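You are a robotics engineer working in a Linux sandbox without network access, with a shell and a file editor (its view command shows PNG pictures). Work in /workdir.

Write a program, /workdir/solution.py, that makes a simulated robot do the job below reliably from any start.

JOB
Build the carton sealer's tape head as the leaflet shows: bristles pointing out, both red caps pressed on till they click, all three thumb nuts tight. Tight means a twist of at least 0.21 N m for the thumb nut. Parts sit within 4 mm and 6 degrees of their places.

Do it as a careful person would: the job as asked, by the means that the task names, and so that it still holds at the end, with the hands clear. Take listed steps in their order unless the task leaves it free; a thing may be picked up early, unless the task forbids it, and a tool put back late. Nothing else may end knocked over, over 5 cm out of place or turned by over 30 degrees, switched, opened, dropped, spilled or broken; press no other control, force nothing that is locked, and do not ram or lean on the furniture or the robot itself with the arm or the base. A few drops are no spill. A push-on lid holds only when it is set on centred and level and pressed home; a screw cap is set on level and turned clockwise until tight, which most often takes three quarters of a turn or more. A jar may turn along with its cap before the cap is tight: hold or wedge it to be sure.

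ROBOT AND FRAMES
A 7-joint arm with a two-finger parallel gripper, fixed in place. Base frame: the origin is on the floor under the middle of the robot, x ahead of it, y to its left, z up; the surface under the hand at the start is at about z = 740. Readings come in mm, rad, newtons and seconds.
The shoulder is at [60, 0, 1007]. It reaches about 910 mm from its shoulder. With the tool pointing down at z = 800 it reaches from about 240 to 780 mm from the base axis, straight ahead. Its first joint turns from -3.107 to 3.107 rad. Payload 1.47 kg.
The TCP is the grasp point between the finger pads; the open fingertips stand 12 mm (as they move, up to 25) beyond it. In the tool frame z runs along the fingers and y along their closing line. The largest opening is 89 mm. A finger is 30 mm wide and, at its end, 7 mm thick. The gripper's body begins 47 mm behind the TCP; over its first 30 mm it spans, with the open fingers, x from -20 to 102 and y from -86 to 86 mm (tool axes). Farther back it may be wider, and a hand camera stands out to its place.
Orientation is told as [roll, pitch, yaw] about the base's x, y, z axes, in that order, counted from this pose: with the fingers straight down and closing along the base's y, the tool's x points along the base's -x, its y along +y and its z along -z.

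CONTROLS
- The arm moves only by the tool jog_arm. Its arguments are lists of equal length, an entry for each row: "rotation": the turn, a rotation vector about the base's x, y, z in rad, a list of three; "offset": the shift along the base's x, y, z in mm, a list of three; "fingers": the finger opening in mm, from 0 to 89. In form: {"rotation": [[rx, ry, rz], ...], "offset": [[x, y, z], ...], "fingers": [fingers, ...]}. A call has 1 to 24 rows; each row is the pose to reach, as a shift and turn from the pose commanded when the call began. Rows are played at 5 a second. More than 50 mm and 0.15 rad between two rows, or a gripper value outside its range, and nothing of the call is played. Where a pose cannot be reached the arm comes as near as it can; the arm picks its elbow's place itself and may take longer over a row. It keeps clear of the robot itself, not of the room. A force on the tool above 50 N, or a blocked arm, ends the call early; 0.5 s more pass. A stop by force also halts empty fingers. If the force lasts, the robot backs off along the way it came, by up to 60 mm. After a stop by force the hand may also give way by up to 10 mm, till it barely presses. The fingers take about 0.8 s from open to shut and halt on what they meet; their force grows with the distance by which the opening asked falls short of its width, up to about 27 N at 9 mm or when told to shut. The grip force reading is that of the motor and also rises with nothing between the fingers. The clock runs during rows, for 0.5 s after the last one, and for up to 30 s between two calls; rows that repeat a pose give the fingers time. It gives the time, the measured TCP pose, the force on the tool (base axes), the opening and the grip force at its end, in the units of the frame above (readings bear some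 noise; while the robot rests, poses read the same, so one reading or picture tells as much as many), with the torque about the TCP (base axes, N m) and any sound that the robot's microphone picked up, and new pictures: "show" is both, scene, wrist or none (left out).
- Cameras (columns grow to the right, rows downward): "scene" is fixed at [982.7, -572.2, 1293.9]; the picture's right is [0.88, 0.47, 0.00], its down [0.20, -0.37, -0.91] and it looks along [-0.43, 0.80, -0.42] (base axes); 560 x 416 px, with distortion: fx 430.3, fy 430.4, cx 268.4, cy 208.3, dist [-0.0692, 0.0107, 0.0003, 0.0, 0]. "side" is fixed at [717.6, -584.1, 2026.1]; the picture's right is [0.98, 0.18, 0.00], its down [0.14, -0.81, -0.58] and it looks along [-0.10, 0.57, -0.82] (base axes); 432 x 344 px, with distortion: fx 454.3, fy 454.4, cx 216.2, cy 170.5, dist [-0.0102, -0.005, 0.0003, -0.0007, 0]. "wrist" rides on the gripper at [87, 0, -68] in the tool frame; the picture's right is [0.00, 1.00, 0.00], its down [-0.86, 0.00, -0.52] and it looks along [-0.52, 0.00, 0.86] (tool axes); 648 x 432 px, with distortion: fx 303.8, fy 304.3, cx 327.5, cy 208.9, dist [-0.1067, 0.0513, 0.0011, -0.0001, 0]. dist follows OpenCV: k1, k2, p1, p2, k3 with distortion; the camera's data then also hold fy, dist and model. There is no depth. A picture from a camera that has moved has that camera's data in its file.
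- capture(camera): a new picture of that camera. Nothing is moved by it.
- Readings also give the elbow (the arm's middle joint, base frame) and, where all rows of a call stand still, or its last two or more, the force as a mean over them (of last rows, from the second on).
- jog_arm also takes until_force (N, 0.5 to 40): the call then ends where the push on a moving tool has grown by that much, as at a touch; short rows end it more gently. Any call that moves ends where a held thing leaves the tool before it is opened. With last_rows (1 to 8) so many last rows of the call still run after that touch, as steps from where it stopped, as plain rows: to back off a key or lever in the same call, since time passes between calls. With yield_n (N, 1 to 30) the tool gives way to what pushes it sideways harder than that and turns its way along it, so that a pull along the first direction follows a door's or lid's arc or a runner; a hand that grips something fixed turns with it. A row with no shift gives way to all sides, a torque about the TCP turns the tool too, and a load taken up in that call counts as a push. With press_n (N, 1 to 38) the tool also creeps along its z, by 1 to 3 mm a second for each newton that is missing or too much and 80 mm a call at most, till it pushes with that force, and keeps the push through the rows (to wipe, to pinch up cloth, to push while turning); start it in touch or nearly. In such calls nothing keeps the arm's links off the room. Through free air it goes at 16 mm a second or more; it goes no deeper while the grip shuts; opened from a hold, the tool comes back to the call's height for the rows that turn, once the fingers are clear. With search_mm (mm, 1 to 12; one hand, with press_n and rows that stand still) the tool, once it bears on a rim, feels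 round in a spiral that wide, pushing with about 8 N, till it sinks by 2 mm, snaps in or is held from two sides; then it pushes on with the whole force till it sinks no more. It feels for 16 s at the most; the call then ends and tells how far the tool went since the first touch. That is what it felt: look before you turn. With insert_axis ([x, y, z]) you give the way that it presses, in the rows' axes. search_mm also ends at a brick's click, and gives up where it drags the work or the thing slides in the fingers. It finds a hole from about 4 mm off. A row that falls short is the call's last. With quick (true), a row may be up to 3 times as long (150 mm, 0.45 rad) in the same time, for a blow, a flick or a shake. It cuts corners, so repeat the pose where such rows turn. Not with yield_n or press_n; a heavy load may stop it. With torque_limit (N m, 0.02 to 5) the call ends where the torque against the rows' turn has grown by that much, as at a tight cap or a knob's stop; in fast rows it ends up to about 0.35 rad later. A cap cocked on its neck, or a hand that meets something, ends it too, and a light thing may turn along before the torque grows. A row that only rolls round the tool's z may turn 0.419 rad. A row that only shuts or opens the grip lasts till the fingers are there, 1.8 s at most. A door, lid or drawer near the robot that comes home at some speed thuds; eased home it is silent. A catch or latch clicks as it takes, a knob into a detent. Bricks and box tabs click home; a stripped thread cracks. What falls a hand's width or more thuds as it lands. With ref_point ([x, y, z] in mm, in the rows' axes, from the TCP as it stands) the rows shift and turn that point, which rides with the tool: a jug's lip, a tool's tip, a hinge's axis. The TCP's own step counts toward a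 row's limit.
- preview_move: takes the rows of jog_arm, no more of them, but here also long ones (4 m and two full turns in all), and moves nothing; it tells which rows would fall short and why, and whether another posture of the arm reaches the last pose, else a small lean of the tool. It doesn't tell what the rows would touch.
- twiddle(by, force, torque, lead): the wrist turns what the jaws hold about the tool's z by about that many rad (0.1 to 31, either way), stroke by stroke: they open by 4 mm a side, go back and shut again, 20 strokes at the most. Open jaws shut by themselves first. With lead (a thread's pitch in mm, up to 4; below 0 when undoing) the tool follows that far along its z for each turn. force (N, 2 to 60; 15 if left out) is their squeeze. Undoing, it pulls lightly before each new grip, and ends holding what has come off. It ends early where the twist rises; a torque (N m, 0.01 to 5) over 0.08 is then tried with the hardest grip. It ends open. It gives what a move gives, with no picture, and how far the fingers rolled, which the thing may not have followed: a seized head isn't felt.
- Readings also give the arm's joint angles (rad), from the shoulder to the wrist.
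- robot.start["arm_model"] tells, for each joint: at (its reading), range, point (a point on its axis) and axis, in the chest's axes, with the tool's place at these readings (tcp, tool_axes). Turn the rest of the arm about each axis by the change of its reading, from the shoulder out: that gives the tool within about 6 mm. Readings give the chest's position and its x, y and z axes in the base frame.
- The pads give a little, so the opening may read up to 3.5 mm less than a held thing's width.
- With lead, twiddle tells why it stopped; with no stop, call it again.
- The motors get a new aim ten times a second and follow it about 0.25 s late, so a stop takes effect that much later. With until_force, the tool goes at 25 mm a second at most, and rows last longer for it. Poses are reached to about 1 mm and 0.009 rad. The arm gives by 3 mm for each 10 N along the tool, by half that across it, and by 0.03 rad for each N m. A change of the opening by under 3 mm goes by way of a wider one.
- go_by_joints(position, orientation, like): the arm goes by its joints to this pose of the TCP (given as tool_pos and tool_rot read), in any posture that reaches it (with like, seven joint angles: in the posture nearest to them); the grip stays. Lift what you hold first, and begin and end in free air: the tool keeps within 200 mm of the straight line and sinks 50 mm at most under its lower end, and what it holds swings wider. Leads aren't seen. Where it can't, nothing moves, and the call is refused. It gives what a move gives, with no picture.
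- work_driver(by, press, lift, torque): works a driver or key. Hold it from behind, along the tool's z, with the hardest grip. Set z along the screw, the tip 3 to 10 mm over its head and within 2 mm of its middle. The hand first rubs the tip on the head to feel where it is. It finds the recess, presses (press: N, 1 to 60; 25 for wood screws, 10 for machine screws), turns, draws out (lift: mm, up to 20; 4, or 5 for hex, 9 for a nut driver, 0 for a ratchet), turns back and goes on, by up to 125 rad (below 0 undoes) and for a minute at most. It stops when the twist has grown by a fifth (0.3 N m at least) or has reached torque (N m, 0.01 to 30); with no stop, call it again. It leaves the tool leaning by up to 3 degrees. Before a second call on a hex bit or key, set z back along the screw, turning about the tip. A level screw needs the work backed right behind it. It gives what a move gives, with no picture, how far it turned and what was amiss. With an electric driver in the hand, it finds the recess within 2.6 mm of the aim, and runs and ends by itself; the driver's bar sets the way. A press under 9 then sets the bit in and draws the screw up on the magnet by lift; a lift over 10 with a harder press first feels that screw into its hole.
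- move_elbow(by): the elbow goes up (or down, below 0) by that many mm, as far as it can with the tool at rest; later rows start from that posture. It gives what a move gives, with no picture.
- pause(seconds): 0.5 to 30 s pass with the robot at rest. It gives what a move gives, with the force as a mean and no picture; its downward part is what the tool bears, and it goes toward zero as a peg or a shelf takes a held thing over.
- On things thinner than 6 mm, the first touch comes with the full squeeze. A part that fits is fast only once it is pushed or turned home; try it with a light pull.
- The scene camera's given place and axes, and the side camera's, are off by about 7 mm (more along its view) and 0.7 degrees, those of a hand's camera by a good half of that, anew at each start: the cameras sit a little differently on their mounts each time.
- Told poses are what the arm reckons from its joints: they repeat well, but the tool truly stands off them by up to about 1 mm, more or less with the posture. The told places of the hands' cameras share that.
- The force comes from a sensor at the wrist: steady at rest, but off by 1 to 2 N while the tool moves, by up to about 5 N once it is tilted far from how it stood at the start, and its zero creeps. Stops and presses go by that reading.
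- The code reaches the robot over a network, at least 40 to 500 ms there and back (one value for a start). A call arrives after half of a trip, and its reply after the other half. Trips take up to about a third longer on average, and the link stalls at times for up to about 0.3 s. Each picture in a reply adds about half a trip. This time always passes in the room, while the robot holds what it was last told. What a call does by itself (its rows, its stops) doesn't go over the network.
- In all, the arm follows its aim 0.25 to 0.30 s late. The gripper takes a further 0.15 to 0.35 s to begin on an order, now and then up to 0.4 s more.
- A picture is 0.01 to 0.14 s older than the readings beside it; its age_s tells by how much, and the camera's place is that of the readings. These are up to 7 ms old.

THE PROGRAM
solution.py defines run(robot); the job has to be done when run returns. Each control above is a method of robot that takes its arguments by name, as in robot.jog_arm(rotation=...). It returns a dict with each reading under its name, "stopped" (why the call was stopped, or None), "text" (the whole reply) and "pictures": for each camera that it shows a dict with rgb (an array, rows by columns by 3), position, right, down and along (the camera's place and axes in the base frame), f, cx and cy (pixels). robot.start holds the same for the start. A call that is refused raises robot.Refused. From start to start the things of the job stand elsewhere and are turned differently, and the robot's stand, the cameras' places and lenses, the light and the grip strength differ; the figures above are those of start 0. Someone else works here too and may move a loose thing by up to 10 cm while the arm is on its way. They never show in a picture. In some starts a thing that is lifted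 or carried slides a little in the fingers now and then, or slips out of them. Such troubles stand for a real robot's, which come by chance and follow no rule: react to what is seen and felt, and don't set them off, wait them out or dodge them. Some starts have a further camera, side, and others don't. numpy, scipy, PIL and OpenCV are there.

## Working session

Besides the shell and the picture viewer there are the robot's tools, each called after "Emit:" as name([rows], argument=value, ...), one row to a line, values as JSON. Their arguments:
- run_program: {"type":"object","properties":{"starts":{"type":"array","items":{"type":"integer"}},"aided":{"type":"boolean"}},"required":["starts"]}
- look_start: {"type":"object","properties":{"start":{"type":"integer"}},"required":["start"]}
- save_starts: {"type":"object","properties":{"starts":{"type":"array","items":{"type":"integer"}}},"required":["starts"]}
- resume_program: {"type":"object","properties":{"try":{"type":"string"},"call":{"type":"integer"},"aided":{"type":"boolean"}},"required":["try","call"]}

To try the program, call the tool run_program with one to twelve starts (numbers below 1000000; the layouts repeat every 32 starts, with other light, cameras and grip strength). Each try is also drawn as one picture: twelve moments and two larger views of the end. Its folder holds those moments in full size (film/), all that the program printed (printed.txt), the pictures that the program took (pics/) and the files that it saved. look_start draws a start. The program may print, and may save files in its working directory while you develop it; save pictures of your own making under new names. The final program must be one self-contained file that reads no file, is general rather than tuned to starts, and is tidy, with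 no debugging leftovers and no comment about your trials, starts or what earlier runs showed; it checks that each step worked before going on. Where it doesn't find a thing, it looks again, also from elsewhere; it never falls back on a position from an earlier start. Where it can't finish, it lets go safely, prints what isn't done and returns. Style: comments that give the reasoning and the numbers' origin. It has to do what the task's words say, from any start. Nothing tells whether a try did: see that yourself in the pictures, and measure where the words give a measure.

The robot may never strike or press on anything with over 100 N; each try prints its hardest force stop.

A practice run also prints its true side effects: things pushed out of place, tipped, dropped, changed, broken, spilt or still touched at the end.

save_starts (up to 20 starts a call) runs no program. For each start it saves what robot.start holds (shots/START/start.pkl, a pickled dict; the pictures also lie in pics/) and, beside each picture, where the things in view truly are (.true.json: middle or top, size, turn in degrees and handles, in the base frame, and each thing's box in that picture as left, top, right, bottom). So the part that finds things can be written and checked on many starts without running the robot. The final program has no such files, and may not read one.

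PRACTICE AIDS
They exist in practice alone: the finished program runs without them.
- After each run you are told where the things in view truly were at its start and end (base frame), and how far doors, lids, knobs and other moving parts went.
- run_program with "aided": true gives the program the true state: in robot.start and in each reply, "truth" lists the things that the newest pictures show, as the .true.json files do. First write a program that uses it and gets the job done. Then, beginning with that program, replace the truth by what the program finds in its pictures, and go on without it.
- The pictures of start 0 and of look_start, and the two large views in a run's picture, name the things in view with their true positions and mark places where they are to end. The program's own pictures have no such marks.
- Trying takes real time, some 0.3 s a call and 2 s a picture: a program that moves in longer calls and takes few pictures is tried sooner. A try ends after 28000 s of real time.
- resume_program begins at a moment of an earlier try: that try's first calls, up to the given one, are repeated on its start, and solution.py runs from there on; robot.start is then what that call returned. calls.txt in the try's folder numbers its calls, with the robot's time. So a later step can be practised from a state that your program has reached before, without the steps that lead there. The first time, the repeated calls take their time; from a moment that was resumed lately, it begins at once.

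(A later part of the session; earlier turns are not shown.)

```bash
cd /workdir && cat src/a_geom.py src/b_shapes.py
```

```text
import collections
import functools
import itertools

import cv2
import numpy as np
from numpy.linalg import inv
from scipy import ndimage
from scipy.optimize import least_squares
from scipy.spatial import ConvexHull
from scipy.spatial.transform import Rotation

# ----------------------------------------------------------------------------------------
# Poses: 4 x 4 matrices, mm and rad.
# ----------------------------------------------------------------------------------------

BENCH = 740.0                           # height of the bench top, from the robot's data sheet
X, Y, Z = np.eye(3)
TOOL_DOWN = np.diag([-1.0, 1.0, -1.0])  # the tool's axes at roll = pitch = yaw = 0


def pose(shift=(0, 0, 0), turn=(0, 0, 0)):
    """Pose from a shift and a rotation (vector or matrix)."""
    T = np.eye(4)
    turn = np.asarray(turn, float)
    T[:3, :3] = turn if turn.ndim == 2 else cv2.Rodrigues(turn)[0]
    T[:3, 3] = shift
    return T


def apply(T, points):
    return np.asarray(points, float) @ T[:3, :3].T + T[:3, 3]


def rotvec(T):
    return Rotation.from_matrix(T[:3, :3]).as_rotvec()


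def shifted(T, shift):
    return pose(shift) @ T


def nudged(T, twist):
    """T shifted by twist[:3] and turned about its own origin by twist[3:], in outer axes."""
    return pose(T[:3, 3] + twist[:3], pose(turn=twist[3:])[:3, :3] @ T[:3, :3])


def twist_between(A, B):
    """The twist with which nudged() takes A to B."""
    return np.r_[B[:3, 3] - A[:3, 3], rotvec(B[:3, :3] @ A[:3, :3].T)]


def norm(v):
    return float(np.linalg.norm(v))


def unit(v):
    return v / np.maximum(np.linalg.norm(v, axis=-1, keepdims=True), 1e-9)


def wrap(angle):
    return (angle + np.pi) % (2 * np.pi) - np.pi


def heading(v):
    return float(np.arctan2(v[1], v[0]))


def lean(T):
    """Angle between a pose's z axis and the vertical."""
    return float(np.arccos(np.clip(T[2, 2], -1, 1)))


# ----------------------------------------------------------------------------------------
# Solids. Every thing is a few upright cylinders and convex prisms. The same solids give the
# outlines to look for, what hides what, and the clearance of the hand.
# ----------------------------------------------------------------------------------------

EDGE_STEP = 2.0  # mm between edge samples: about 4 px in a close picture


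def line(a, b):
    """Samples of a straight edge as rows of point and tangent, kept off its corners."""
    a, b = np.asarray(a, float), np.asarray(b, float)
    count = int(np.clip(norm(b - a) / EDGE_STEP, 2, 60))
    t = np.linspace(0, 1, count + 2)[1:-1, None]
    return np.c_[a + t * (b - a), np.tile(unit(b - a), (count, 1))]


def circle(x, y, z, radius):
    t = np.linspace(0, 2 * np.pi, 4 * max(4, int(2.4 * radius / EDGE_STEP)), endpoint=False)
    cos, sin = np.cos(t), np.sin(t)
    return np.c_[x + radius * cos, y + radius * sin, z + 0 * t, -sin, cos, 0 * t]


def outline(corners, z):
    return np.vstack([line((*a, z), (*b, z)) for a, b in zip(corners, np.roll(corners, -1, 0))])


def rectangle(x0, x1, y0, y1):
    return [(x0, y0), (x1, y0), (x1, y1), (x0, y1)]


def span_inside(start, rate):
    """Range of t in which start + rate * t <= 0 holds in every column."""
    t = -start / np.where(np.abs(rate) < 1e-9, 1e-9, rate)
    falling = rate <= -1e-9
    return np.where(falling, t, -np.inf).max(1), np.where(falling, np.inf, t).min(1)


class Block:
    """The convex hull of some points."""

    def __init__(self, points, colour=None):
        self.hull, self.colour = np.array(points, float), colour
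        hull = ConvexHull(self.hull)
        faces = np.unique(hull.equations.round(6) + 0.0, axis=0)
        self.normals, self.levels, self.triangles = faces[:, :3], -faces[:, 3], self.hull[hull.simplices]

    def distance(self, points):
        """Distance to the farthest face plane: exact off a face, too small off a corner."""
        return (points @ self.normals.T - self.levels).max(1)

    def crossing(self, eye, rays, grow):
        return span_inside(self.normals @ eye - self.levels - grow, rays @ self.normals.T)

    def skin(self, step):
        """Points all over the surface, about a step apart."""
        points = []
        for a, b, c in self.triangles:
            u, v = np.meshgrid(*[np.linspace(0, 1, int(2 * norm(end - a) / step) + 2) for end in (b, c)])
            points.append(a + np.c_[u[u + v <= 1], v[u + v <= 1]] @ [b - a, c - a])
        points = np.vstack([self.hull] + points)
        return points[np.unique((points / step).round().astype(int), axis=0, return_index=True)[1]]


class Prism(Block):
    def __init__(self, corners, z0, z1, colour):
        super().__init__([(*c, z) for z in (z0, z1) for c in corners], colour)
        self.corners, self.z0, self.z1 = np.array(corners, float), z0, z1

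    def edges(self):
        uprights = [line((*c, self.z0), (*c, self.z1)) for c in self.corners]
        return np.vstack([outline(self.corners, self.z0), outline(self.corners, self.z1)] + uprights)


class Cylinder:
    def __init__(self, x, y, radius, z0, z1, colour):
        self.centre, self.radius = np.array([x, y], float), radius
        self.z0, self.z1, self.colour = z0, z1, colour
        self.rims = np.vstack([circle(x, y, z, radius) for z in (z0, z1)])
        self.hull = self.rims[:, :3]

    def distance(self, points):
        beside = np.linalg.norm(points[:, :2] - self.centre, axis=1) - self.radius
        return np.max([beside, self.z0 - points[:, 2], points[:, 2] - self.z1], axis=0)

    def crossing(self, eye, rays, grow):
        enter, leave = span_inside(np.array([eye[2] - self.z1, self.z0 - eye[2]]) - grow, rays[:, 2:] * [1, -1])
        off = eye[:2] - self.centre
        a, b = (rays[:, :2] ** 2).sum(1) + 1e-9, rays[:, :2] @ off
        root = np.sqrt(np.maximum(b * b - a * (off @ off - (self.radius + grow) ** 2), 0))
        return np.maximum(enter, (-b - root) / a), np.minimum(leave, (-b + root) / a)

    def skin(self, step):
        heights = np.linspace(self.z0, self.z1, int((self.z1 - self.z0) / step) + 2)
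        return np.vstack([circle(*self.centre, z, self.radius)[::2, :3] for z in heights])

    def contour(self, eye):
        """Its outline as the eye sees it. The rims count only where they are part of that, as
        elsewhere their chamfers show two edges. Of a bare pin only the flanks count."""
        off, rims = eye[:2] - self.centre, self.rims
        mantle_shows = (rims[:, :2] - self.centre) @ off > self.radius ** 2
        end_shows = np.where(rims[:, 2] == self.z1, eye[2] > self.z1, eye[2] < self.z0)
        edges = [rims[(mantle_shows != end_shows) & (self.colour is not None)]]
        if norm(off) > 1.5 * self.radius:
            for angle in heading(off) + np.arccos(self.radius / norm(off)) * np.array([-1, 1]):
                foot = self.centre + self.radius * np.array([np.cos(angle), np.sin(angle)])
                edges.append(line((*foot, self.z0), (*foot, self.z1)))
        return np.vstack(edges)


def box(x0, x1, y0, y1, z0, z1, colour=None):
    return Prism(rectangle(x0, x1, y0, y1), z0, z1, colour)


def hidden_by(solids, T, eye, points, grow):
    """Which points lie behind the solids at pose T, these being grown by so many mm."""
    back = inv(T)
    eye, points = apply(back, eye), apply(back, points)
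    hidden = np.zeros(len(points), bool)
    for solid in solids:
        enter, leave = solid.crossing(eye, points - eye, grow)
        hidden |= np.maximum(enter, 0) < np.minimum(leave, 1)
    return hidden


# ----------------------------------------------------------------------------------------
# The things on the bench. Their sizes were measured by fitting these models to close-up
# pictures, to about 0.2 mm. A thing's own frame has z up and its origin on its underside.
# ----------------------------------------------------------------------------------------

UNSEEN, MAT, PALE, BLACK, YELLOW, ORANGE, RED, BLUE, WOOD = range(9)


class Shape:
    """solids: its body. edges: those that show well, besides its cylinders' contours. colours:
    the colour classes that fill its outline. levels: the heights at which it may be laid out.
    tumbles: the turns that it can come to rest in after a fall, the handiest first. round_:
    alike from all sides of its z axis. flips: other turns that leave it as it was."""

    def __init__(self, name, solids, edges, colours, levels=(0,), tumbles=(), round_=False, flips=()):
        self.name, self.solids, self.edges = name, solids, np.vstack([np.zeros((0, 6)), *edges])
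        self.colours, self.levels, self.round, self.flips = colours, levels, round_, [pose(), *flips]
        self.painted = [solid for solid in solids if solid.colour is not None]  # bare pins mirror any colour
        self.hull = np.vstack([solid.hull for solid in solids])
        self.middle = (self.hull.min(0) + self.hull.max(0)) / 2
        self.radius = np.linalg.norm(self.hull - self.middle, axis=1).max()
        self.height = self.hull[:, 2].max()
        self.bounds = box(*np.c_[self.hull.min(0), self.hull.max(0)].ravel())
        self.skin = np.vstack([solid.skin(2.5 if self.radius < 150 else 8.0) for solid in solids])
        self.rests = [pose()] + [pose(-apply(pose(turn=turn), self.hull)[:, 2].min() * Z, turn) for turn in tumbles]


def pin(x, y, radius, z0, top):
    """A pin's shank and the rim of its end face, inside a chamfer of about 0.3 radii."""
    return Cylinder(x, y, radius, z0, top - 0.3 * radius, None), circle(x, y, top, 0.7 * radius)


def tube(name, radius, height, bore, colours):
    """A roller or spacer, without its chamfers. It may stand on a peg of the board."""
    body = Cylinder(0, 0, radius, 1.1, height - 0.55, colours[0])
    return Shape(name, [body], [circle(0, 0, 0, bore), circle(0, 0, height, bore)], colours,
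                 (0, BOARD_HEIGHT), [np.pi / 2 * Y], True, [pose((height + 0.55) * Z, np.pi * X)])


DECK = 8.0                                           # top face of the side plate
STUDS = [(-110.0, 44.5), (110.0, 44.5), (0.0, -3.5)]
STUD_TOP, PIN_TOP, COLLAR_TOP = 88.5, 69.2, 14.0
STOP_PIN_TOP, BRUSH_PIN_TOP = 19.2, 38.2
ARM_THICKNESS, LINK_PIN_TOP, AXLE_TOP = 8.0, 24.0, 69.6
LINK_PIN_X, AXLE_X = 54.1, 90.0                      # along a swing arm, from its hub
REST_HEIGHT = 16.0                                   # the wooden rests of link bar and cover plate
BOARD_HEIGHT = 9.0
COVER_LEVEL, COVER_TOP = DECK + 62, DECK + 66        # on the spacers
ARM_SPREAD = np.radians(35)                          # as the stop pins set it


def side_plate():
    deck = Prism([(-125, 61.5), (-125, -23.5), (-85, -61.5), (85, -61.5), (125, -23.5), (125, 61.5)], 0, DECK, PALE)
    pins = [pin(x, y, 3.9, DECK, STUD_TOP) for x, y in STUDS]
    pins += [pin(x, 41.5, 3.9, COLLAR_TOP, PIN_TOP) for x in (-72, 0, 72)]
    for side in (-1, 1):
        pins += [pin(42 * side, 10.5, 4.9, DECK, PIN_TOP), pin(59.2 * side, -14.1, 2.4, DECK, STOP_PIN_TOP),
                 pin(12 * side, -51.5, 2.6, DECK, BRUSH_PIN_TOP)]
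    shanks, ends = zip(*pins)
    return Shape("side plate", [deck, *shanks], [outline(deck.corners, DECK), *ends], [PALE])


def swing_arm():
    bar, hub = box(-12, 102, -12, 12, 0, ARM_THICKNESS, YELLOW), Cylinder(0, 0, 11, ARM_THICKNESS, 60, YELLOW)
    shanks, ends = zip(pin(LINK_PIN_X, 0, 2.5, ARM_THICKNESS, LINK_PIN_TOP), pin(AXLE_X, 0, 3.9, ARM_THICKNESS, AXLE_TOP))
    edges = [outline(bar.corners, ARM_THICKNESS), circle(0, 0, 60.8, 5.6),
             circle(30, 0, ARM_THICKNESS, 3.6), *ends]
    return Shape("swing arm", [bar, hub, *shanks], edges, [YELLOW], tumbles=[1.59 * X, -1.59 * X])


def link_bar():
    bar = box(-82, 82, -7.9, 7.9, 0, 6.8, BLACK)
    edges = [bar.edges()] + [circle(x, 0, z, 3.5) for x in (-73, 73) for z in (0, 6.8)]
    flips = [pose(turn=np.pi * Z), pose(6.8 * Z, np.pi * X), pose(6.8 * Z, np.pi * Y)]
    return Shape("link bar", [bar], edges, [BLACK], (REST_HEIGHT, 0), flips=flips)


def tape_brush():
    block = box(-21.9, 21.9, -7, 7, 0, 60, BLUE)
    bristles = Prism([(-7.1, -27.2), (7.1, -27.2), (6.3, -7), (-6.3, -7)], 6, 54, BLACK)
    edges = [block.edges(), bristles.edges()] + [circle(x, 0, z, 3.5) for x in (-12, 12) for z in (0, 60)]
    # It can lie on its back or side, and it can lie or stand propped on its bristles.
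    tumbles = [rotvec(pose(turn=-np.pi / 2 * X) @ pose(turn=np.radians(roll) * Z)) for roll in (0, 90, 127.5)]
    tumbles.append(0.24 * X)
    return Shape("tape brush", [block, bristles], edges, [BLUE], tumbles=tumbles, flips=[pose(60 * Z, np.pi * Y)])


def cover_plate():
    solids = [box(-125, 125, -23.5, 61.5, 0, 3.9, PALE), box(-32, 32, -61.5, -23.5, 0, 3.9, PALE),
              Cylinder(0, 47.5, 6.8, 3.9, 15, BLACK), Cylinder(0, 47.5, 10.8, 15, 30.2, BLACK)]
    rim = [(-125, 61.5), (-125, -23.5), (-32, -23.5), (-32, -61.5), (32, -61.5), (32, -23.5), (125, -23.5), (125, 61.5)]
    edges = [outline(rim, 3.9), circle(-80, 4.5, 3.9, 18.9), circle(80, 4.5, 3.9, 18.9)]
    edges += [circle(x, y, 3.9, 4.7) for x, y in STUDS]
    return Shape("cover plate", solids, edges, [PALE, YELLOW], (0, REST_HEIGHT))


def retaining_cap():
    dome = Block(np.vstack([circle(0, 0, z, radius)[::2, :3] for z, radius in ((13.5, 7.5), (16.4, 3))]), RED)
    return Shape("red cap", [Cylinder(0, 0, 8.95, 0.5, 13.5, RED), dome], [circle(0, 0, 0, 4.8)], [RED, ORANGE],
                 tumbles=[np.pi / 2 * Y, np.pi * Y], round_=True)


def thumb_nut():
    disc, boss = Cylinder(0, 0, 14.4, 5, 14.75, YELLOW), Cylinder(0, 0, 7.6, 0, 5, YELLOW)
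    return Shape("thumb nut", [disc, boss], [circle(0, 0, z, 4.9) for z in (0, 15)],
                 [YELLOW], tumbles=[np.pi / 2 * Y, np.pi * Y], round_=True)


def leaflet():
    """A board 420 mm wide that leans back at 60 degrees, with the stand behind it."""
    corners = [(-210, 0, 5), (210, 0, 5), (210, 151, 265), (-210, 151, 265)]
    wedge = Block(corners + [(-210, 151, 5), (210, 151, 5)], PALE)
    return Shape("leaflet", [wedge], [line(corners[i - 1], corners[i]) for i in range(4)], [PALE, WOOD])


def parts_bin():
    """An open bin whose front is lower than its sides."""
    body = Block([(x, y, z) for x in (-68, 68) for y, z in [(0, 0), (0, 65), (45, 122), (215, 122), (215, 0)]], BLUE)
    return Shape("bin", [body], [outline(rectangle(-68, 68, 0, 215), 0)], [BLUE])


def peg_board():
    pegs = [Cylinder(x, y, 3.3, BOARD_HEIGHT, 33, WOOD) for x in (-93, -31, 31, 93) for y in (-35, 35)]
    board = box(-120, 120, -62, 62, 0, BOARD_HEIGHT, WOOD)
    return Shape("peg board", [board, *pegs], [outline(board.corners, BOARD_HEIGHT)], [WOOD])


PLATE, ARM, LINK, BRUSH, COVER = side_plate(), swing_arm(), link_bar(), tape_brush(), cover_plate()
CAP, NUT, LEAFLET, BIN, BOARD = retaining_cap(), thumb_nut(), leaflet(), parts_bin(), peg_board()
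RUBBER = tube("orange roller", 17.85, 50, 9.05, [ORANGE, RED])
GUIDE = tube("white roller", 11.0, 54, 4.8, [PALE])
BRASS = tube("brass roller", 12.65, 54, 4.9, [YELLOW])
SPACER = tube("black spacer", 8.8, 62, 4.9, [BLACK])
TUBES = [RUBBER, GUIDE, BRASS, SPACER]


class Thing:
    """One thing on the bench, with its pose in the base frame."""

    def __init__(self, shape, T):
        self.shape, self.T, self.mounted = shape, T, False

    @property
    def middle(self):
        return apply(self.T, self.shape.middle)
```

```bash
cd /workdir && cat src/c_vision.py
```

```text
# ----------------------------------------------------------------------------------------
# The hand, in the tool frame.
# ----------------------------------------------------------------------------------------

OPEN = 89.0
# The wrist camera's place and axes (right, down, along) from the data sheet.
MOUNT = pose((87, 0, -68), unit(np.array([[0, 1, 0], [-0.856, 0, -0.517], [-0.517, 0, 0.856]])).T)


def tip_z(opening):
    """How far the fingertips stand beyond the TCP: they swing on 55 mm links, which gives
    the data sheet's 12 mm when open and 25 mm at most."""
    return 11.6 - 42.0 + np.sqrt(55.0 ** 2 - (35.5 - (OPEN - opening) / 2) ** 2)


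@functools.lru_cache(maxsize=None)
def finger_solids(opening):
    """Each finger: a pad 7 mm thick with a narrower rib behind it that runs up into the
    linkage. Rows: half width, distance out from the pad's face, height above the tip."""
    pad = [(15.5, 0, 0), (15.5, 7.3, 0), (15.5, 0, 39), (15.5, 7.3, 39)]
    rib = [(15.5, 7.3, 1), (7.5, 13.5, 6), (7.5, 32, 58), (7.5, 42, 88), (15, 17, 46), (15, 4, 46), (15, 4, 88)]
    return [Block([(x * half, side * (opening / 2 + out), tip_z(opening) - up) for half, out, up in rows for x in (-1, 1)])
            for rows in (pad, rib) for side in (-1, 1)]


# Behind the fingers, from the data sheet and the scene camera's pictures: the gripper's body,
# the camera on its stalk, the tab opposite, and the wrist.
BODY = [Block([(x * wide, y * 52, z) for wide, z in ((20, -47), (40, -150)) for x in (-1, 1) for y in (-1, 1)]),
        box(30, 112, -16, 16, -135, -64), box(-60, -30, -8, 8, -128, -86), box(-46, 46, -46, 46, -295, -150)]


# ----------------------------------------------------------------------------------------
# Pictures. Only the wrist camera resolves the half millimetre that the fits need.
# ----------------------------------------------------------------------------------------

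MAT_TINT = np.array([0.76, 1.0, 0.87])  # colour of the bench's mat beside neutral grey


class View:
    """One wrist picture. The camera's true mount replaces the told one."""

    def __init__(self, picture, opening, camera):
        self.rgb = np.asarray(picture["rgb"], np.float32)
        self.size = np.array(self.rgb.shape[1::-1])
        self.focal = np.array([picture["f"], picture.get("fy", picture["f"])])
        self.centre = np.array([picture["cx"], picture["cy"]])
        self.dist = np.asarray(picture.get("dist", np.zeros(5)), float)
        axes = np.array([picture["right"], picture["down"], picture["along"]]).T
        self.hand = pose(picture["position"], Rotation.from_matrix(axes).as_matrix()) @ inv(MOUNT)
        self.fingers, self.camera = finger_solids(round(opening)), camera

    @property
    def T(self):
        return self.hand @ self.camera.mount

    def project(self, points):
        """Pixels of base-frame points; those far outside the picture stay far outside."""
        local = apply(inv(self.T), points)
        xy = local[..., :2] / np.maximum(local[..., 2:], 1.0)
        xy /= np.maximum(np.linalg.norm(xy, axis=-1, keepdims=True) / 20, 1)
        r2 = np.minimum((xy ** 2).sum(-1, keepdims=True), 2.0)
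        k1, k2, p1, p2, k3 = self.dist
        skew = 2 * xy @ np.array([[p2], [p1]])
        return (xy * (1 + r2 * (k1 + r2 * (k2 + r2 * k3)) + skew) + r2 * [p2, p1]) * self.focal + self.centre

    def inside(self, pixels, margin):
        return ((pixels > margin) & (pixels < self.size - 1 - margin)).all(-1)

    def shows(self, points):
        return self.inside(self.project(points), 0).any()

    def silhouette(self, solids, T, grow=0):
        mask = np.zeros(self.rgb.shape[:2], np.uint8)
        for solid in solids:
            fill_hull(mask, self.project(apply(T, solid.hull)), 1)
        return grown(mask, grow) > 0

    def colours(self):
        """The colour class of each pixel. The mat sets the white balance and the brightness."""
        rgb = cv2.GaussianBlur(self.rgb, (0, 0), 0.8) * self.camera.balance.astype(np.float32)
        hue, saturation, value = cv2.split(cv2.cvtColor(rgb, cv2.COLOR_RGB2HSV))
        red, green, blue = cv2.split(rgb + 2)
        mat = (green > 1.12 * red) & (green > 0.95 * blue) & (hue > 85)
        value = value / (np.median(value[mat]) if mat.mean() > 0.03 else self.camera.mat_level)
        return np.select(
            [(saturation > 0.42) & (hue > 195) & (hue < 250) & (value > 0.2),
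             (saturation > 0.55) & ((hue < 6) | (hue > 330)) & (value > 0.25),
             (saturation > 0.62) & (hue < 20) & (value > 0.25),
             (saturation > 0.62) & (hue > 34) & (hue < 85) & (value > 0.2),
             (saturation > 0.30) & (hue > 42) & (hue < 85) & (value > 0.35),
             (saturation > 0.28) & (hue > 15) & (hue <= 42) & (value > 0.35),
             (saturation > 0.30) & ((hue <= 15) | (hue > 330)) & (value > 0.6),
             mat & (value > 0.5),
             value < 0.68],
            [BLUE, RED, ORANGE, YELLOW, YELLOW, WOOD, RED, MAT, BLACK], PALE).astype(np.uint8)

    def colours_past_fingers(self):
        return np.where(self.silhouette(self.fingers, self.hand, self.camera.finger_margin), UNSEEN, self.colours)

    def visible_edges(self, thing, others):
        """The thing's edge samples that nothing hides: points, pixels and normals in the picture."""
        eye = self.T[:3, 3]
        own_eye = apply(inv(thing.T), eye)
        solids = thing.shape.solids
        edges = np.vstack([thing.shape.edges] + [s.contour(own_eye) for s in solids if isinstance(s, Cylinder)])
        points, ahead = apply(thing.T, edges[:, :3]), apply(thing.T, edges[:, :3] + 0.1 * edges[:, 3:])
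        # An edge seen end-on gives fewer samples, or they would all vote for the same few pixels.
        broadside = np.linalg.norm(np.cross(edges[:, 3:], unit(edges[:, :3] - own_eye)), axis=1)
        keep = np.diff(np.cumsum(np.minimum(2 * broadside, 1)).astype(int), prepend=0) > 0
        keep &= self.inside(self.project(points), 6)
        screens = [(solids, thing.T, -0.15), (self.fingers, self.hand, 0.8)]
        screens += [(other.shape.solids, other.T, 0.7) for other in others if may_hide(other, thing, eye)]
        for screen, T, grow in screens:
            keep[keep] = ~hidden_by(screen, T, eye, points[keep], grow)
        pixels = self.project(points[keep])
        return points[keep], pixels, unit(self.project(ahead[keep]) - pixels)[:, ::-1] * [1, -1]

    def find_edges(self, pixels, normals, reach):
        """For each sample, the offset along its normal to the likeliest colour step within
        reach, and how steep that step is (levels per pixel)."""
        offsets = np.arange(-reach - 1.5, reach + 1.51, 0.5)
        across = pixels[:, None] + offsets[:, None] * normals[:, None]
        along = (normals[:, ::-1] * [1, -1])[:, None]
        profile = sum(cv2.remap(self.rgb, (across + k * along).astype(np.float32), None, cv2.INTER_CUBIC,
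                                borderMode=cv2.BORDER_REPLICATE) for k in (-1, 0, 1)) / 3
        slope = np.linalg.norm(profile[:, 4:] - profile[:, :-4], axis=2) / 2
        before, here, after = slope[:, :-2], slope[:, 1:-1], slope[:, 2:]
        offsets = offsets[3:-3]
        merit = ((here >= before) & (here > after)) * np.sqrt(here) * np.exp(-(offsets / reach) ** 2)
        best = np.arange(len(pixels)), merit.argmax(1)
        a, b, c, found = before[best], here[best], after[best], merit[best] > 0
        return offsets[best[1]] + found * 0.25 * (a - c) / np.minimum(a - 2 * b + c, -1e-6), found * b


class Camera:
    """What is learnt about the wrist camera at this start."""

    def __init__(self):
        self.mount = MOUNT
        self.finger_margin = 20  # px: 6 mm of error in the mount, seen from 90 mm
        self.balance, self.mat_level = np.ones(3), 100.0

    def learn_colours(self, views):
        pixels = np.vstack([cv2.blur(view.rgb, (5, 5))[::4, ::4].reshape(-1, 3) for view in views])
        red, green, blue = pixels.T
        mat = np.median(pixels[(2 * green > 1.15 * (red + blue)) & (green > 1.05 * red) & (green > 40)], axis=0)
        self.balance, self.mat_level = MAT_TINT * mat[1] / mat, mat[1]


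def fill_hull(image, pixels, value):
    cv2.fillConvexPoly(image, cv2.convexHull(np.round(pixels * 8).astype(np.int32)), value, shift=3)


def grown(mask, by):
    return cv2.dilate(mask.astype(np.uint8), cv2.getStructuringElement(cv2.MORPH_ELLIPSE, (2 * by + 1,) * 2))


def may_hide(screen, thing, eye):
    """Whether the spheres round two things overlap as the eye sees them."""
    a, b = screen.middle - eye, thing.middle - eye
    spread = sum(np.arcsin(min(1, t.shape.radius / norm(d))) for t, d in ((screen, a), (thing, b)))
    return screen is not thing and np.arccos(np.clip(unit(a) @ unit(b), -1, 1)) < spread


# ----------------------------------------------------------------------------------------
# Fine poses: a model's edges are pulled onto the picture's edges by least squares.
# ----------------------------------------------------------------------------------------

FEW_EDGES = 25    # fewer samples than this can fit by chance
EDGE_NOISE = 1.0  # px; five times one sample's scatter, as neighbouring samples err together


def edge_equations(view, thing, others, reach):
    """Weighted offsets of the edges in one view, their derivatives by the thing's twist, and
    for each sample whether a clear edge lies within a pixel of it."""
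    points, pixels, normals = view.visible_edges(thing, others)
    if len(points) < 4:
        return np.zeros((0, 6)), np.zeros(0), np.zeros(0, bool)
    offset, slope = view.find_edges(pixels, normals, reach)
    weight = np.sqrt((slope > 3) * np.minimum(slope / 15, 1) / (1 + (4 * offset / reach) ** 2)) / EDGE_NOISE
    by_shift = np.stack([((view.project(points + 0.01 * e) - pixels) * normals).sum(1) / 0.01 for e in np.eye(3)], 1)
    jacobian = np.c_[by_shift, np.cross(points - thing.T[:3, 3], by_shift)]
    return jacobian * weight[:, None], offset * weight, (slope > 3) & (np.abs(offset) < 1)


def fit(thing, views, others, doubt, axes=np.eye(3), reaches=(6, 4, 2.5, 2, 2)):
    """Refines thing.T. doubt: how far it may be off at the outset, along and about the given
    axes. Returns the share of the edge samples that were found."""
    first, turn = thing.T, np.kron(np.eye(2), axes)
    prior = turn @ np.diag(1 / np.square(doubt)) @ turn.T
    found = np.zeros(0)
    for reach in reaches if views else ():
        J, offsets, found = (np.concatenate(rows) for rows in zip(*[edge_equations(v, thing, others, reach) for v in views]))
        thing.T = nudged(thing.T, np.linalg.solve(J.T @ J + prior, J.T @ offsets - prior @ twist_between(first, thing.T)))
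    return found.sum() / max(len(found), FEW_EDGES)


def slide(thing, view, others, span, axes=(X, Y), toll=0.0):
    """Shifts the thing by up to span along two axes to where its edges meet the most contrast.
    That brings it within the few pixels from which fit() finds its way. toll: the share of
    contrast that each mm of shift has to gain."""
    points, _, normals = view.visible_edges(thing, others)
    if len(points) < 4:
        return
    step = 2.5 * norm(thing.middle - view.T[:3, 3]) / view.focal[0]  # 2.5 px
    steps = step * np.arange(-int(span / step), int(span / step) + 1)
    shifts = (steps[:, None, None] * axes[0] + steps[None, :, None] * axes[1]).reshape(-1, 3)
    every = 1 + len(points) // 300
    pixels, normals = view.project(points[::every] + shifts[:, None]).astype(np.float32), normals[::every]
    smooth = cv2.GaussianBlur(view.rgb, (0, 0), 1.0)
    ahead, behind = (cv2.remap(smooth, pixels + np.float32(k * normals), None, cv2.INTER_LINEAR,
                               borderMode=cv2.BORDER_REPLICATE) for k in (1.5, -1.5))
    contrast = np.sqrt(np.minimum(np.linalg.norm(ahead - behind, axis=2), 40)).mean(1)
    thing.T = shifted(thing.T, shifts[(contrast * (1 - toll * np.linalg.norm(shifts, axis=1))).argmax()])


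def calibrate(camera, plate, views):
    """Finds the camera's true mount from views all round the side plate: with the right mount
    they all show the plate in one place, flat on the bench. Returns whether they then do."""
    sightings = {}
    for view in views:
        seen = Thing(PLATE, plate.T)
        slide(seen, view, [], 26)  # twice the mount's error, at three times its stated size
        if fit(seen, [view], [], (10, 10, 10, 0.015, 0.015, 0.05), reaches=(12, 10, 8, 6, 4, 3, 2, 2, 2)) > 0.7:
            sightings[view] = inv(view.T) @ seen.T
    if len(sightings) < 3:
        return False
    level = pose((*plate.T[:2, 3], BENCH), heading(plate.T[:, 0]) * Z)
    # A sighting scatters by 0.4 mm and 1.5 mrad from 200 mm away, and more from farther off.
    scatter = np.outer([norm(seen[:3, 3]) / 200 for seen in sightings.values()], [0.4] * 3 + [0.0015] * 3)
    stated = np.array([4, 4, 10] + [0.007] * 3)  # the mount's error by the data sheet

    def misfits(x):
        plate.T, camera.mount = nudged(level, np.r_[x[:2], 0, 0, 0, x[2]]), MOUNT @ pose(x[3:6], x[6:])
        return np.array([twist_between(plate.T, view.T @ seen) for view, seen in sightings.items()]) / scatter

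    best = least_squares(lambda x: np.r_[misfits(x).ravel(), x[3:] / stated], np.zeros(9), x_scale="jac", loss="soft_l1")
    camera.finger_margin = 4
    return (np.abs(misfits(best.x)[:, :3]).max(1) < 3).sum() > 0.7 * len(views)
```

```bash
cd /workdir && cat src/d_search.py src/e_scene.py
```

```text
# ----------------------------------------------------------------------------------------
# Rough poses: a model's silhouette is slid over the colour classes of several views.
# ----------------------------------------------------------------------------------------

SHOULDER = np.array([60.0, 0.0, 1007.0])  # from the data sheet
CELL = 4.0                                # mm in the bench's map: a quarter of the narrowest part
MAP = np.stack(np.meshgrid(np.arange(-300, 1300, CELL), np.arange(-1100, 1100, CELL), indexing="ij"), -1)
MAP_RADIUS = np.linalg.norm(MAP - SHOULDER[:2], axis=2)
FIXTURES = [LEAFLET, BIN, BOARD]
# All that is to be found, the large things first, as they would pass for small ones of their
# colour. Shapes that look alike are in one group and compete for each patch.
INVENTORY = [[LEAFLET], [BIN], [PLATE, COVER], [BOARD], [ARM] * 2, [BRUSH], [LINK], [RUBBER] * 2 + [CAP] * 2,
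             [BRASS] + [NUT] * 3, [GUIDE] * 2, [SPACER] * 3]
FOUND = 0.58  # least rating of a find; a thing in plain view rates 0.7 to 0.95


def cell_of(point):
    return tuple(np.clip(np.round((point[:2] - MAP[0, 0]) / CELL).astype(int), 0, np.array(MAP.shape[:2]) - 1))


class Search:
    """Looks for things in some views. What is known is blanked out of them. fallen: the shapes
    that may lie any way up. props: points on all that these may lie on or lean against."""

    def __init__(self, views, known=(), fallen=(), props=None):
        self.views, self.known, self.fallen, self.props = views, [], fallen, props
        self.colours = [view.colours_past_fingers() for view in views]
        self.pixels = {}
        for thing in known:
            self.accept(thing)

    def accept(self, thing):
        self.known.append(thing)
        for view, colours in zip(self.views, self.colours):
            blank = view.silhouette(thing.shape.solids, thing.T, 8 if thing.shape is BIN else 2)
            if thing.shape is not LEAFLET:  # whose print has every colour
                blank[blank] = np.isin(colours[blank], thing.shape.colours + [BLACK, PALE] * (thing.shape is not BOARD))
            colours[blank] = UNSEEN

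    def share(self, classes, height):
        """Map of the share of the views that show one of these classes at that height; nan
        where none shows anything."""
        if height not in self.pixels:
            points = np.dstack([MAP[::5, ::5] + 2 * CELL, np.full(MAP[::5, ::5].shape[:2], BENCH + height)])
            self.pixels[height] = [cv2.resize(view.project(points).astype(np.float32), None, fx=5, fy=5) for view in self.views]
        seen = np.array([cv2.remap(c, p, None, cv2.INTER_NEAREST) for c, p in zip(self.colours, self.pixels[height])])
        count = (seen != UNSEEN).sum(0)
        return np.isin(np.arange(WOOD + 1), classes)[seen].sum(0) / np.where(count, count, np.nan)

    def bench(self):
        """Map of the bench top: the hull of the large stretches of mat."""
        labels, count = ndimage.label(ndimage.binary_opening(self.share([MAT], 0) > 0.5, iterations=3))
        sizes = np.bincount(labels.ravel())[1:]
        hull = np.zeros(labels.shape, np.uint8)
        if count:
            fill_hull(hull, np.argwhere(np.isin(labels, 1 + np.flatnonzero(sizes > 0.05 * sizes.max())))[:, ::-1], 1)
        return hull > 0

    def spots(self, shape, region, levels):
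        """Places in the region where there is enough of the shape's colour, the best first."""
        body = 7 if shape.height < 35 or shape.radius > 60 else 20
        share = np.max([np.nan_to_num(self.share(shape.colours[:1], level + body)) for level in levels], axis=0)
        width = np.ptp(shape.solids[0].hull[:, :2], axis=0).min() / CELL
        share = cv2.GaussianBlur(share * region, (0, 0), width / 4)
        spots = []
        while share.max() > 0.25 and len(spots) < 14:
            row, column = np.unravel_index(share.argmax(), share.shape)
            spots.append(MAP[row, column])
            cv2.circle(share, (int(column), int(row)), int(max(0.8 * shape.radius, 20) / CELL), 0, -1)
        return spots

    def match(self, shape, rest, spot):
        """The best pose of a shape in one way of resting near a spot. Views and silhouettes
        are thrown onto a level plane, where a shift of the thing shifts its silhouette."""
        cell = max(1.5, shape.radius / 22)
        level = BENCH + min(apply(rest, shape.solids[0].hull.mean(0))[2], rest[2, 3] + 40)
        half, play = int(1.5 * shape.radius / cell) + 3, int(0.9 * shape.radius / cell)
        steps = cell * np.arange(-half - play, half + play + 1)
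        plane = np.stack(np.meshgrid(spot[0] + steps, spot[1] + steps, level), -1)[:, :, 0]
        tiles = [(view.T[:3, 3], cv2.remap(colours, view.project(plane).astype(np.float32), None, cv2.INTER_NEAREST))
                 for view, colours in zip(self.views, self.colours) if view.shows(plane[half:-half:play - 1, half:-half:play - 1])]
        tiles.sort(key=lambda tile: -np.isin(tile[1][half:-half, half:-half], shape.colours).sum())
        layers = [(eye, [np.isin(tile, c).astype(np.float32) for c in (shape.colours, [BLACK], range(1, WOOD + 1))])
                  for eye, tile in tiles[:4]]
        turns = 1 if shape.round and abs(rest[2, 2]) > 0.9 else 18 if shape in (*TUBES, LINK, BOARD) else 36
        best = (-np.inf, None)
        for yaw in np.radians(10) * np.arange(turns if layers else 0):
            T = pose(turn=yaw * Z) @ rest
            T = shifted(T, np.r_[spot - apply(T, shape.middle)[:2], BENCH])
            gain = 0
            for eye, (own, black, seen) in layers:
                drawn = np.zeros((2 * half + 1,) * 2, np.uint8)
                for solid in shape.painted:
                    rays = apply(T, solid.hull) - eye
                    flat = eye[:2] + rays[:, :2] * (level - eye[2]) / np.minimum(rays[:, 2:], -20)
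                    fill_hull(drawn, (flat - spot) / cell + half, 1 if solid.colour in shape.colours else 2)
                ring = grown(drawn > 0, 2) - (drawn > 0)
                for layer, template in ((own, 2.0 * (drawn == 1) + (drawn == 2) - 0.7 * ring),
                                        (black, 2.0 * (drawn == 2)), (seen, -1.0 * (drawn > 0))):
                    if template.any():
                        gain = gain + cv2.matchTemplate(layer, template.astype(np.float32), cv2.TM_CCORR)
            if np.ndim(gain) and gain.max() > best[0]:
                row, column = np.unravel_index(gain.argmax(), gain.shape)
                best = (gain.max(), shifted(T, (cell * (column - play), cell * (row - play), 0)))
        return best[1]

    def tumbled(self, shape, spot):
        """The likeliest poses near a spot, any way up. The views are thrown into a grid in space,
        and a swarm of poses climbs to where the shape's surface lies most in its colours."""
        cell = max(1.5, shape.radius / 28)
        size = np.array([4 * shape.radius + 20] * 2 + [140]) // cell
        corner = np.r_[spot - cell * size[:2] / 2, BENCH - 2 * cell]
        grid = corner + cell * np.moveaxis(np.indices(size.astype(int), np.float32), 0, -1)
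        showing = [i for i, view in enumerate(self.views) if view.shows(np.r_[spot, BENCH + 20])]
        showing.sort(key=lambda i: norm(self.views[i].T[:3, 3] - np.r_[spot, BENCH]))
        seen = np.array([cv2.remap(self.colours[i], self.views[i].project(grid.reshape(len(grid), -1, 3)).astype(np.float32),
                                   None, cv2.INTER_NEAREST) for i in showing[:5]]).reshape(-1, *grid.shape[:3])
        dice, layers = np.random.default_rng(0), []
        for solid in shape.painted:
            own = np.isin(seen, shape.colours if solid.colour in shape.colours else solid.colour)
            merit = (own + 0.6 * (seen == UNSEEN)).sum(0) ** 2  # squared, so that the views have to agree
            merit[:, :, :2] = 0
            points = solid.skin(shape.radius / 8)
            layers.append((merit, dice.choice(points, 90 // len(shape.painted)) - shape.middle))
        if not layers[0][0].any():
            return []
        weights = layers[0][0].ravel() ** 4
        turns = Rotation.random(4096, dice).as_matrix()
        middles = dice.choice(grid.reshape(-1, 3), len(turns), p=weights / weights.sum())
        middles = middles - np.einsum("nij,nj->ni", turns, dice.choice(layers[0][1], len(turns)))
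        for count, rounds, stride in ((4096, 5, 4), (1024, 16, 2.5), (256, 40, 1.5), (64, 80, 0.7)):
            volumes = [ndimage.gaussian_filter(merit, 0.6 * stride) for merit, _ in layers]
            turns, middles, scores = turns[:count], middles[:count], np.full(count, -1.0)
            for scale in [0] + [stride * cell] * rounds:
                steps = scale * dice.normal(size=(count, 6)) * dice.random((count, 1))
                new_turns = Rotation.from_rotvec(2 * steps[:, 3:] / shape.radius).as_matrix() @ turns
                new_middles, new_scores = middles + steps[:, :3], 0
                for volume, (_, points) in zip(volumes, layers):
                    cells = (new_turns @ points.T + (new_middles - corner)[:, :, None]) / cell
                    new_scores += ndimage.map_coordinates(volume, cells.swapaxes(0, 1), order=1).sum(1)
                better = new_scores > scores
                turns[better], middles[better], scores[better] = new_turns[better], new_middles[better], new_scores[better]
            turns, middles = turns[np.argsort(-scores)], middles[np.argsort(-scores)]
        poses = []
        for T in (pose(middle, turn) @ pose(-shape.middle) for middle, turn in zip(middles, turns)):
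            if len(poses) < 10 and not any(same_pose(shape, T, other) for other in poses):
                poses.append(T)
        return poses

    def likeness(self, thing):
        """How well the thing's silhouette is filled with its colour, less what spills over;
        nan unless some view shows most of it."""
        counts, most = np.zeros(4), 0.0
        for view, colours in zip(self.views, self.colours):
            pixels = view.project(apply(thing.T, thing.shape.skin[::7]))
            inside = view.inside(pixels, 0)
            if inside.any():
                (left, top), (right, bottom) = np.maximum(pixels.min(0) - 12, 0).astype(int), (pixels.max(0) + 12).astype(int)
                body, colours = (a[top:bottom, left:right] for a in (view.silhouette(thing.shape.painted, thing.T), colours))
                ring = (grown(body, 4) > grown(body, 1)) & (colours != UNSEEN)
                inner = colours[body & (colours != UNSEEN)]
                filled = np.isin(inner, thing.shape.colours).sum()
                if BLACK not in thing.shape.colours:  # bores, bristles and the knob are dark
                    filled += min((inner == BLACK).sum(), 0.25 * filled)
                counts += [filled, len(inner), np.isin(colours[ring], thing.shape.colours).sum(), ring.sum()]
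                most = max(most, inside.mean() * len(inner) / max(body.sum(), 1))
        if most < (0.15 if thing.shape in FIXTURES else 0.55):
            return np.nan
        return counts[0] / counts[1] - 0.5 * counts[2] / max(counts[3], 1)

    def settle(self, thing, leaning=False):
        """Fits a roughly placed thing to the edges and rates the result, 1 being perfect."""
        if thing.shape is BIN:  # its model is only an envelope
            return self.likeness(thing)
        views = [view for view in self.views if view.shows(apply(thing.T, thing.shape.hull))]
        reaches = [r for r in (30, 30, 20, 20, 14, 10, 7, 5, 3, 2, 2) if r <= 5 + thing.shape.radius / 10]
        return 0.5 * (fit(thing, views, self.known, resting_doubt(thing, leaning), reaches=reaches) + self.likeness(thing))

    def supported(self, thing):
        """A roller or spacer stands higher than the bench just where the peg board is."""
        if thing.shape not in TUBES or lean(thing.T) > 0.5:
            return True
        return any(overlap(thing, t) for t in self.known if t.shape is BOARD) == (thing.T[2, 3] > BENCH + 1)

    def propped(self, thing):
        """A fallen part has to rest on the bench or on something else."""
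        height, props = height_of(thing), apply(inv(thing.T), self.props)
        return abs(height) < 2 or height > 0 and min(solid.distance(props).min() for solid in thing.shape.solids) < 5

    def candidates(self, shape, region):
        """Rated poses."""
        fallen = shape in self.fallen
        for level in shape.levels:
            rests = shape.rests if (fallen or shape in TUBES) and not level else shape.rests[:1]
            for spot, rest in itertools.product(self.spots(shape, region, [level]), rests):
                thing = Thing(shape, self.match(shape, shifted(rest, level * Z), spot))
                if thing.T is not None and (shape in FIXTURES or region[cell_of(thing.middle)]):
                    if self.likeness(thing) > 0.35 and self.supported(thing):
                        yield self.settle(thing), thing
        for spot in self.spots(shape, region, (0, 20, 45, COVER_TOP))[:5] if fallen else ():
            for T in self.tumbled(shape, spot):
                thing = Thing(shape, T)
                if region[cell_of(thing.middle)] and self.likeness(thing) > 0.35:
                    rating = self.settle(thing, True) - 0.03  # more freedom always fits a little better
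                    if self.propped(thing):
                        yield rating, thing

    def find(self, wanted, region):
        """Finds up to one thing for each shape in the list. Each round of finds is blanked out,
        so that fainter spots get their turn."""
        rated = [pair for shape in dict.fromkeys(wanted) for pair in self.candidates(shape, region)]
        found, wanted = [], list(wanted)
        for rating, thing in sorted((pair for pair in rated if pair[0] > FOUND), key=lambda pair: -pair[0]):
            clash = pierces if thing.shape in self.fallen else collide
            if thing.shape in wanted and self.likeness(thing) > 0.3 and not any(clash(thing, t) for t in self.known):
                thing.rating = rating  #DEV
                wanted.remove(thing.shape)
                found.append(thing)
                self.accept(thing)
        self.rated = rated  #DEV
        return found + self.find(wanted, region) if found and wanted else found


def same_pose(shape, A, B):
    """Whether the edges would pull a shape from both poses to the same one."""
    axes = slice(2 if shape.round else 0, 3)
    return norm(apply(A, shape.middle) - apply(B, shape.middle)) < 5 and any(
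        norm((A @ flip - B)[:3, axes]) < 0.3 for flip in shape.flips)


def height_of(thing):
    """How far a thing's lowest point is above the bench."""
    return apply(thing.T, np.vstack([thing.shape.hull, thing.shape.edges[:, :3]]))[:, 2].min() - BENCH


def resting_doubt(thing, leaning=False):
    """A thing at rest can only be shifted and turned on the bench, unless it leans on something,
    as the cover plate often does on its wooden rest."""
    return (10, 10, 15, 0.3, 0.3, 0.2) if leaning or thing.shape is COVER else (10, 10, 0.05, 1e-4, 1e-4, 0.2)


def overlap(a, b):
    """Whether two things' bodies overlap as seen from above: no direction parts them."""
    directions = circle(0, 0, 0, 12)[:, :3] / 12
    one, other = (apply(t.T, t.shape.solids[0].hull) @ directions.T for t in (a, b))
    return (one.max(0) - other.min(0)).min() > 3


def collide(a, b):
    """Whether two finds rule each other out. As laid out, only the peg board has things on it."""
    return overlap(a, b) and BOARD not in (a.shape, b.shape)


def gap_between(a, b):
    """How far two things are apart, or below zero, how deep they are in each other."""
    points = apply(inv(b.T) @ a.T, np.vstack([a.shape.skin, a.shape.solids[0].hull.mean(0)]))
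    return min(solid.distance(points).min() for solid in b.shape.solids)


def pierces(a, b):
    """Whether two finds rule each other out, if one has fallen and so may lie on anything."""
    return gap_between(a, b) < -3.5


# ----------------------------------------------------------------------------------------
# What is where.
# ----------------------------------------------------------------------------------------

class Scene:
    def __init__(self):
        self.things = []
        self.fallen = set()  # the shapes of which a part has fallen
        self.last_seen = {}  # for a shape: where a part of it went missing
        self.top, self.mat, self.wood = (np.zeros(MAP.shape[:2], bool) for _ in range(3))

    def all(self, shape):
        return [thing for thing in self.things if thing.shape is shape]

    def loose(self, shape):
        return [thing for thing in self.all(shape) if not thing.mounted]

    def missing(self, group):
        return [shape for shape in dict.fromkeys(group) for _ in range(group.count(shape) - len(self.all(shape)))]

    def forget(self, thing):
        if thing in self.things:
            self.things.remove(thing)
            self.last_seen[thing.shape] = thing.middle

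    def update(self, views):
        """Checks the loose parts that these views show, since someone may have moved them, and
        looks for whatever is missing."""
        for thing in [t for t in self.things if not t.mounted and t.shape not in FIXTURES]:
            if any(view.inside(view.project(thing.middle), 20) for view in views):
                screens = [t for t in self.things if any(may_hide(t, thing, view.T[:3, 3]) for view in views)]
                likeness = Search(views, screens).likeness(thing)
                # Glare can take a part's colour, but not its edges.
                if likeness < 0.55 and not (likeness > 0.1 and fit(thing, views, self.things, resting_doubt(thing)) > 0.7):
                    show("  gone:", thing.shape.name, thing.middle.round(), round(likeness, 2))  #DEV
                    self.forget(thing)
        search = Search(views, self.things, self.fallen, self.obstacles())
        if len(views) > 1:
            self.top |= search.bench()
        inner = ndimage.binary_erosion(self.top, iterations=2)
        for group in INVENTORY:
            # One view tells neither how a fallen part lies nor where a large fixture stands.
            if self.missing(group) and (len(views) > 1 or not {*FIXTURES, *self.fallen} & set(self.missing(group))):
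                # A fallen part may overhang the bench's edge, but the floor passes for a pale or black one.
                astray = self.fallen & set(self.missing(group)) and group[0].colours[0] not in (PALE, BLACK)
                region = ndimage.binary_dilation(self.top, iterations=3) if astray else inner
                found = search.find(self.missing(group), region if group[0] in FIXTURES else region & (MAP_RADIUS < 1000))
                self.things += found
                show("  found:", [(t.shape.name[:7], *t.middle.round().astype(int).tolist(), round(lean(t.T), 2), round(float(t.rating), 2)) for t in found])  #DEV
        for known, share in ((self.mat, search.share([MAT], 0)), (self.wood, search.share([WOOD], REST_HEIGHT))):
            known[~np.isnan(share)] = share[~np.isnan(share)] > 0.5

    def obstacles(self, but=None):
        """Points on everything that the hand could hit. The wooden rests are taken 3 mm low, as
        the fingertips have to come within 1 mm of them for the link bar."""
        rests = MAP[ndimage.binary_opening(self.wood & self.top, np.ones((2, 2)))]
        return np.vstack([np.c_[rests, np.full(len(rests), BENCH + z)] for z in (REST_HEIGHT / 2, REST_HEIGHT - 3)]
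                         + [apply(t.T, t.shape.skin) for t in self.things if t is not but])

    def free_spots(self, thing):
        """The roomiest places on the bare mat within easy reach."""
        taken = (~ndimage.binary_closing(self.mat, iterations=2) | ~self.top).astype(np.uint8)
        for other in [thing] + [t for t in self.things if t is not thing]:
            cells = (apply(other.T, other.shape.hull)[:, :2] - MAP[0, 0]) / CELL
            fill_hull(taken, cells[:, ::-1], int(other is not thing))
        room, awkward = CELL * ndimage.distance_transform_edt(taken == 0), np.abs(MAP_RADIUS - 495)
        merit = (np.minimum(room, 120) - 0.1 * awkward) * (awkward < 165) * (room > 0.6 * thing.shape.radius + 15)
        spots = []
        while len(spots) < 3 and merit.max() > 0:
            spots.append(MAP[np.unravel_index(merit.argmax(), merit.shape)])
            merit[np.linalg.norm(MAP - spots[-1], axis=2) < 120] = 0
        return spots


def clearance(T, opening, points, load=None):
    """How far the hand at T, with a load given as (shape, pose in the tool frame), stays from
    the points and from the bench, up to 30 mm."""
    local = apply(inv(T), points[np.abs(points - apply(T, -100 * Z)).max(1) < 260])
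    gaps = [30.0, min(apply(T, solid.hull)[:, 2].min() for solid in BODY) - BENCH]
    for solid in finger_solids(round(opening)) + BODY:
        near = local[((local > solid.hull.min(0) - 30) & (local < solid.hull.max(0) + 30)).all(1)]
        gaps.append(solid.distance(near).min(initial=30))
    if load:
        gaps.append(load[0].bounds.distance(apply(inv(load[1]), local)).min(initial=30))
    return min(gaps)
```

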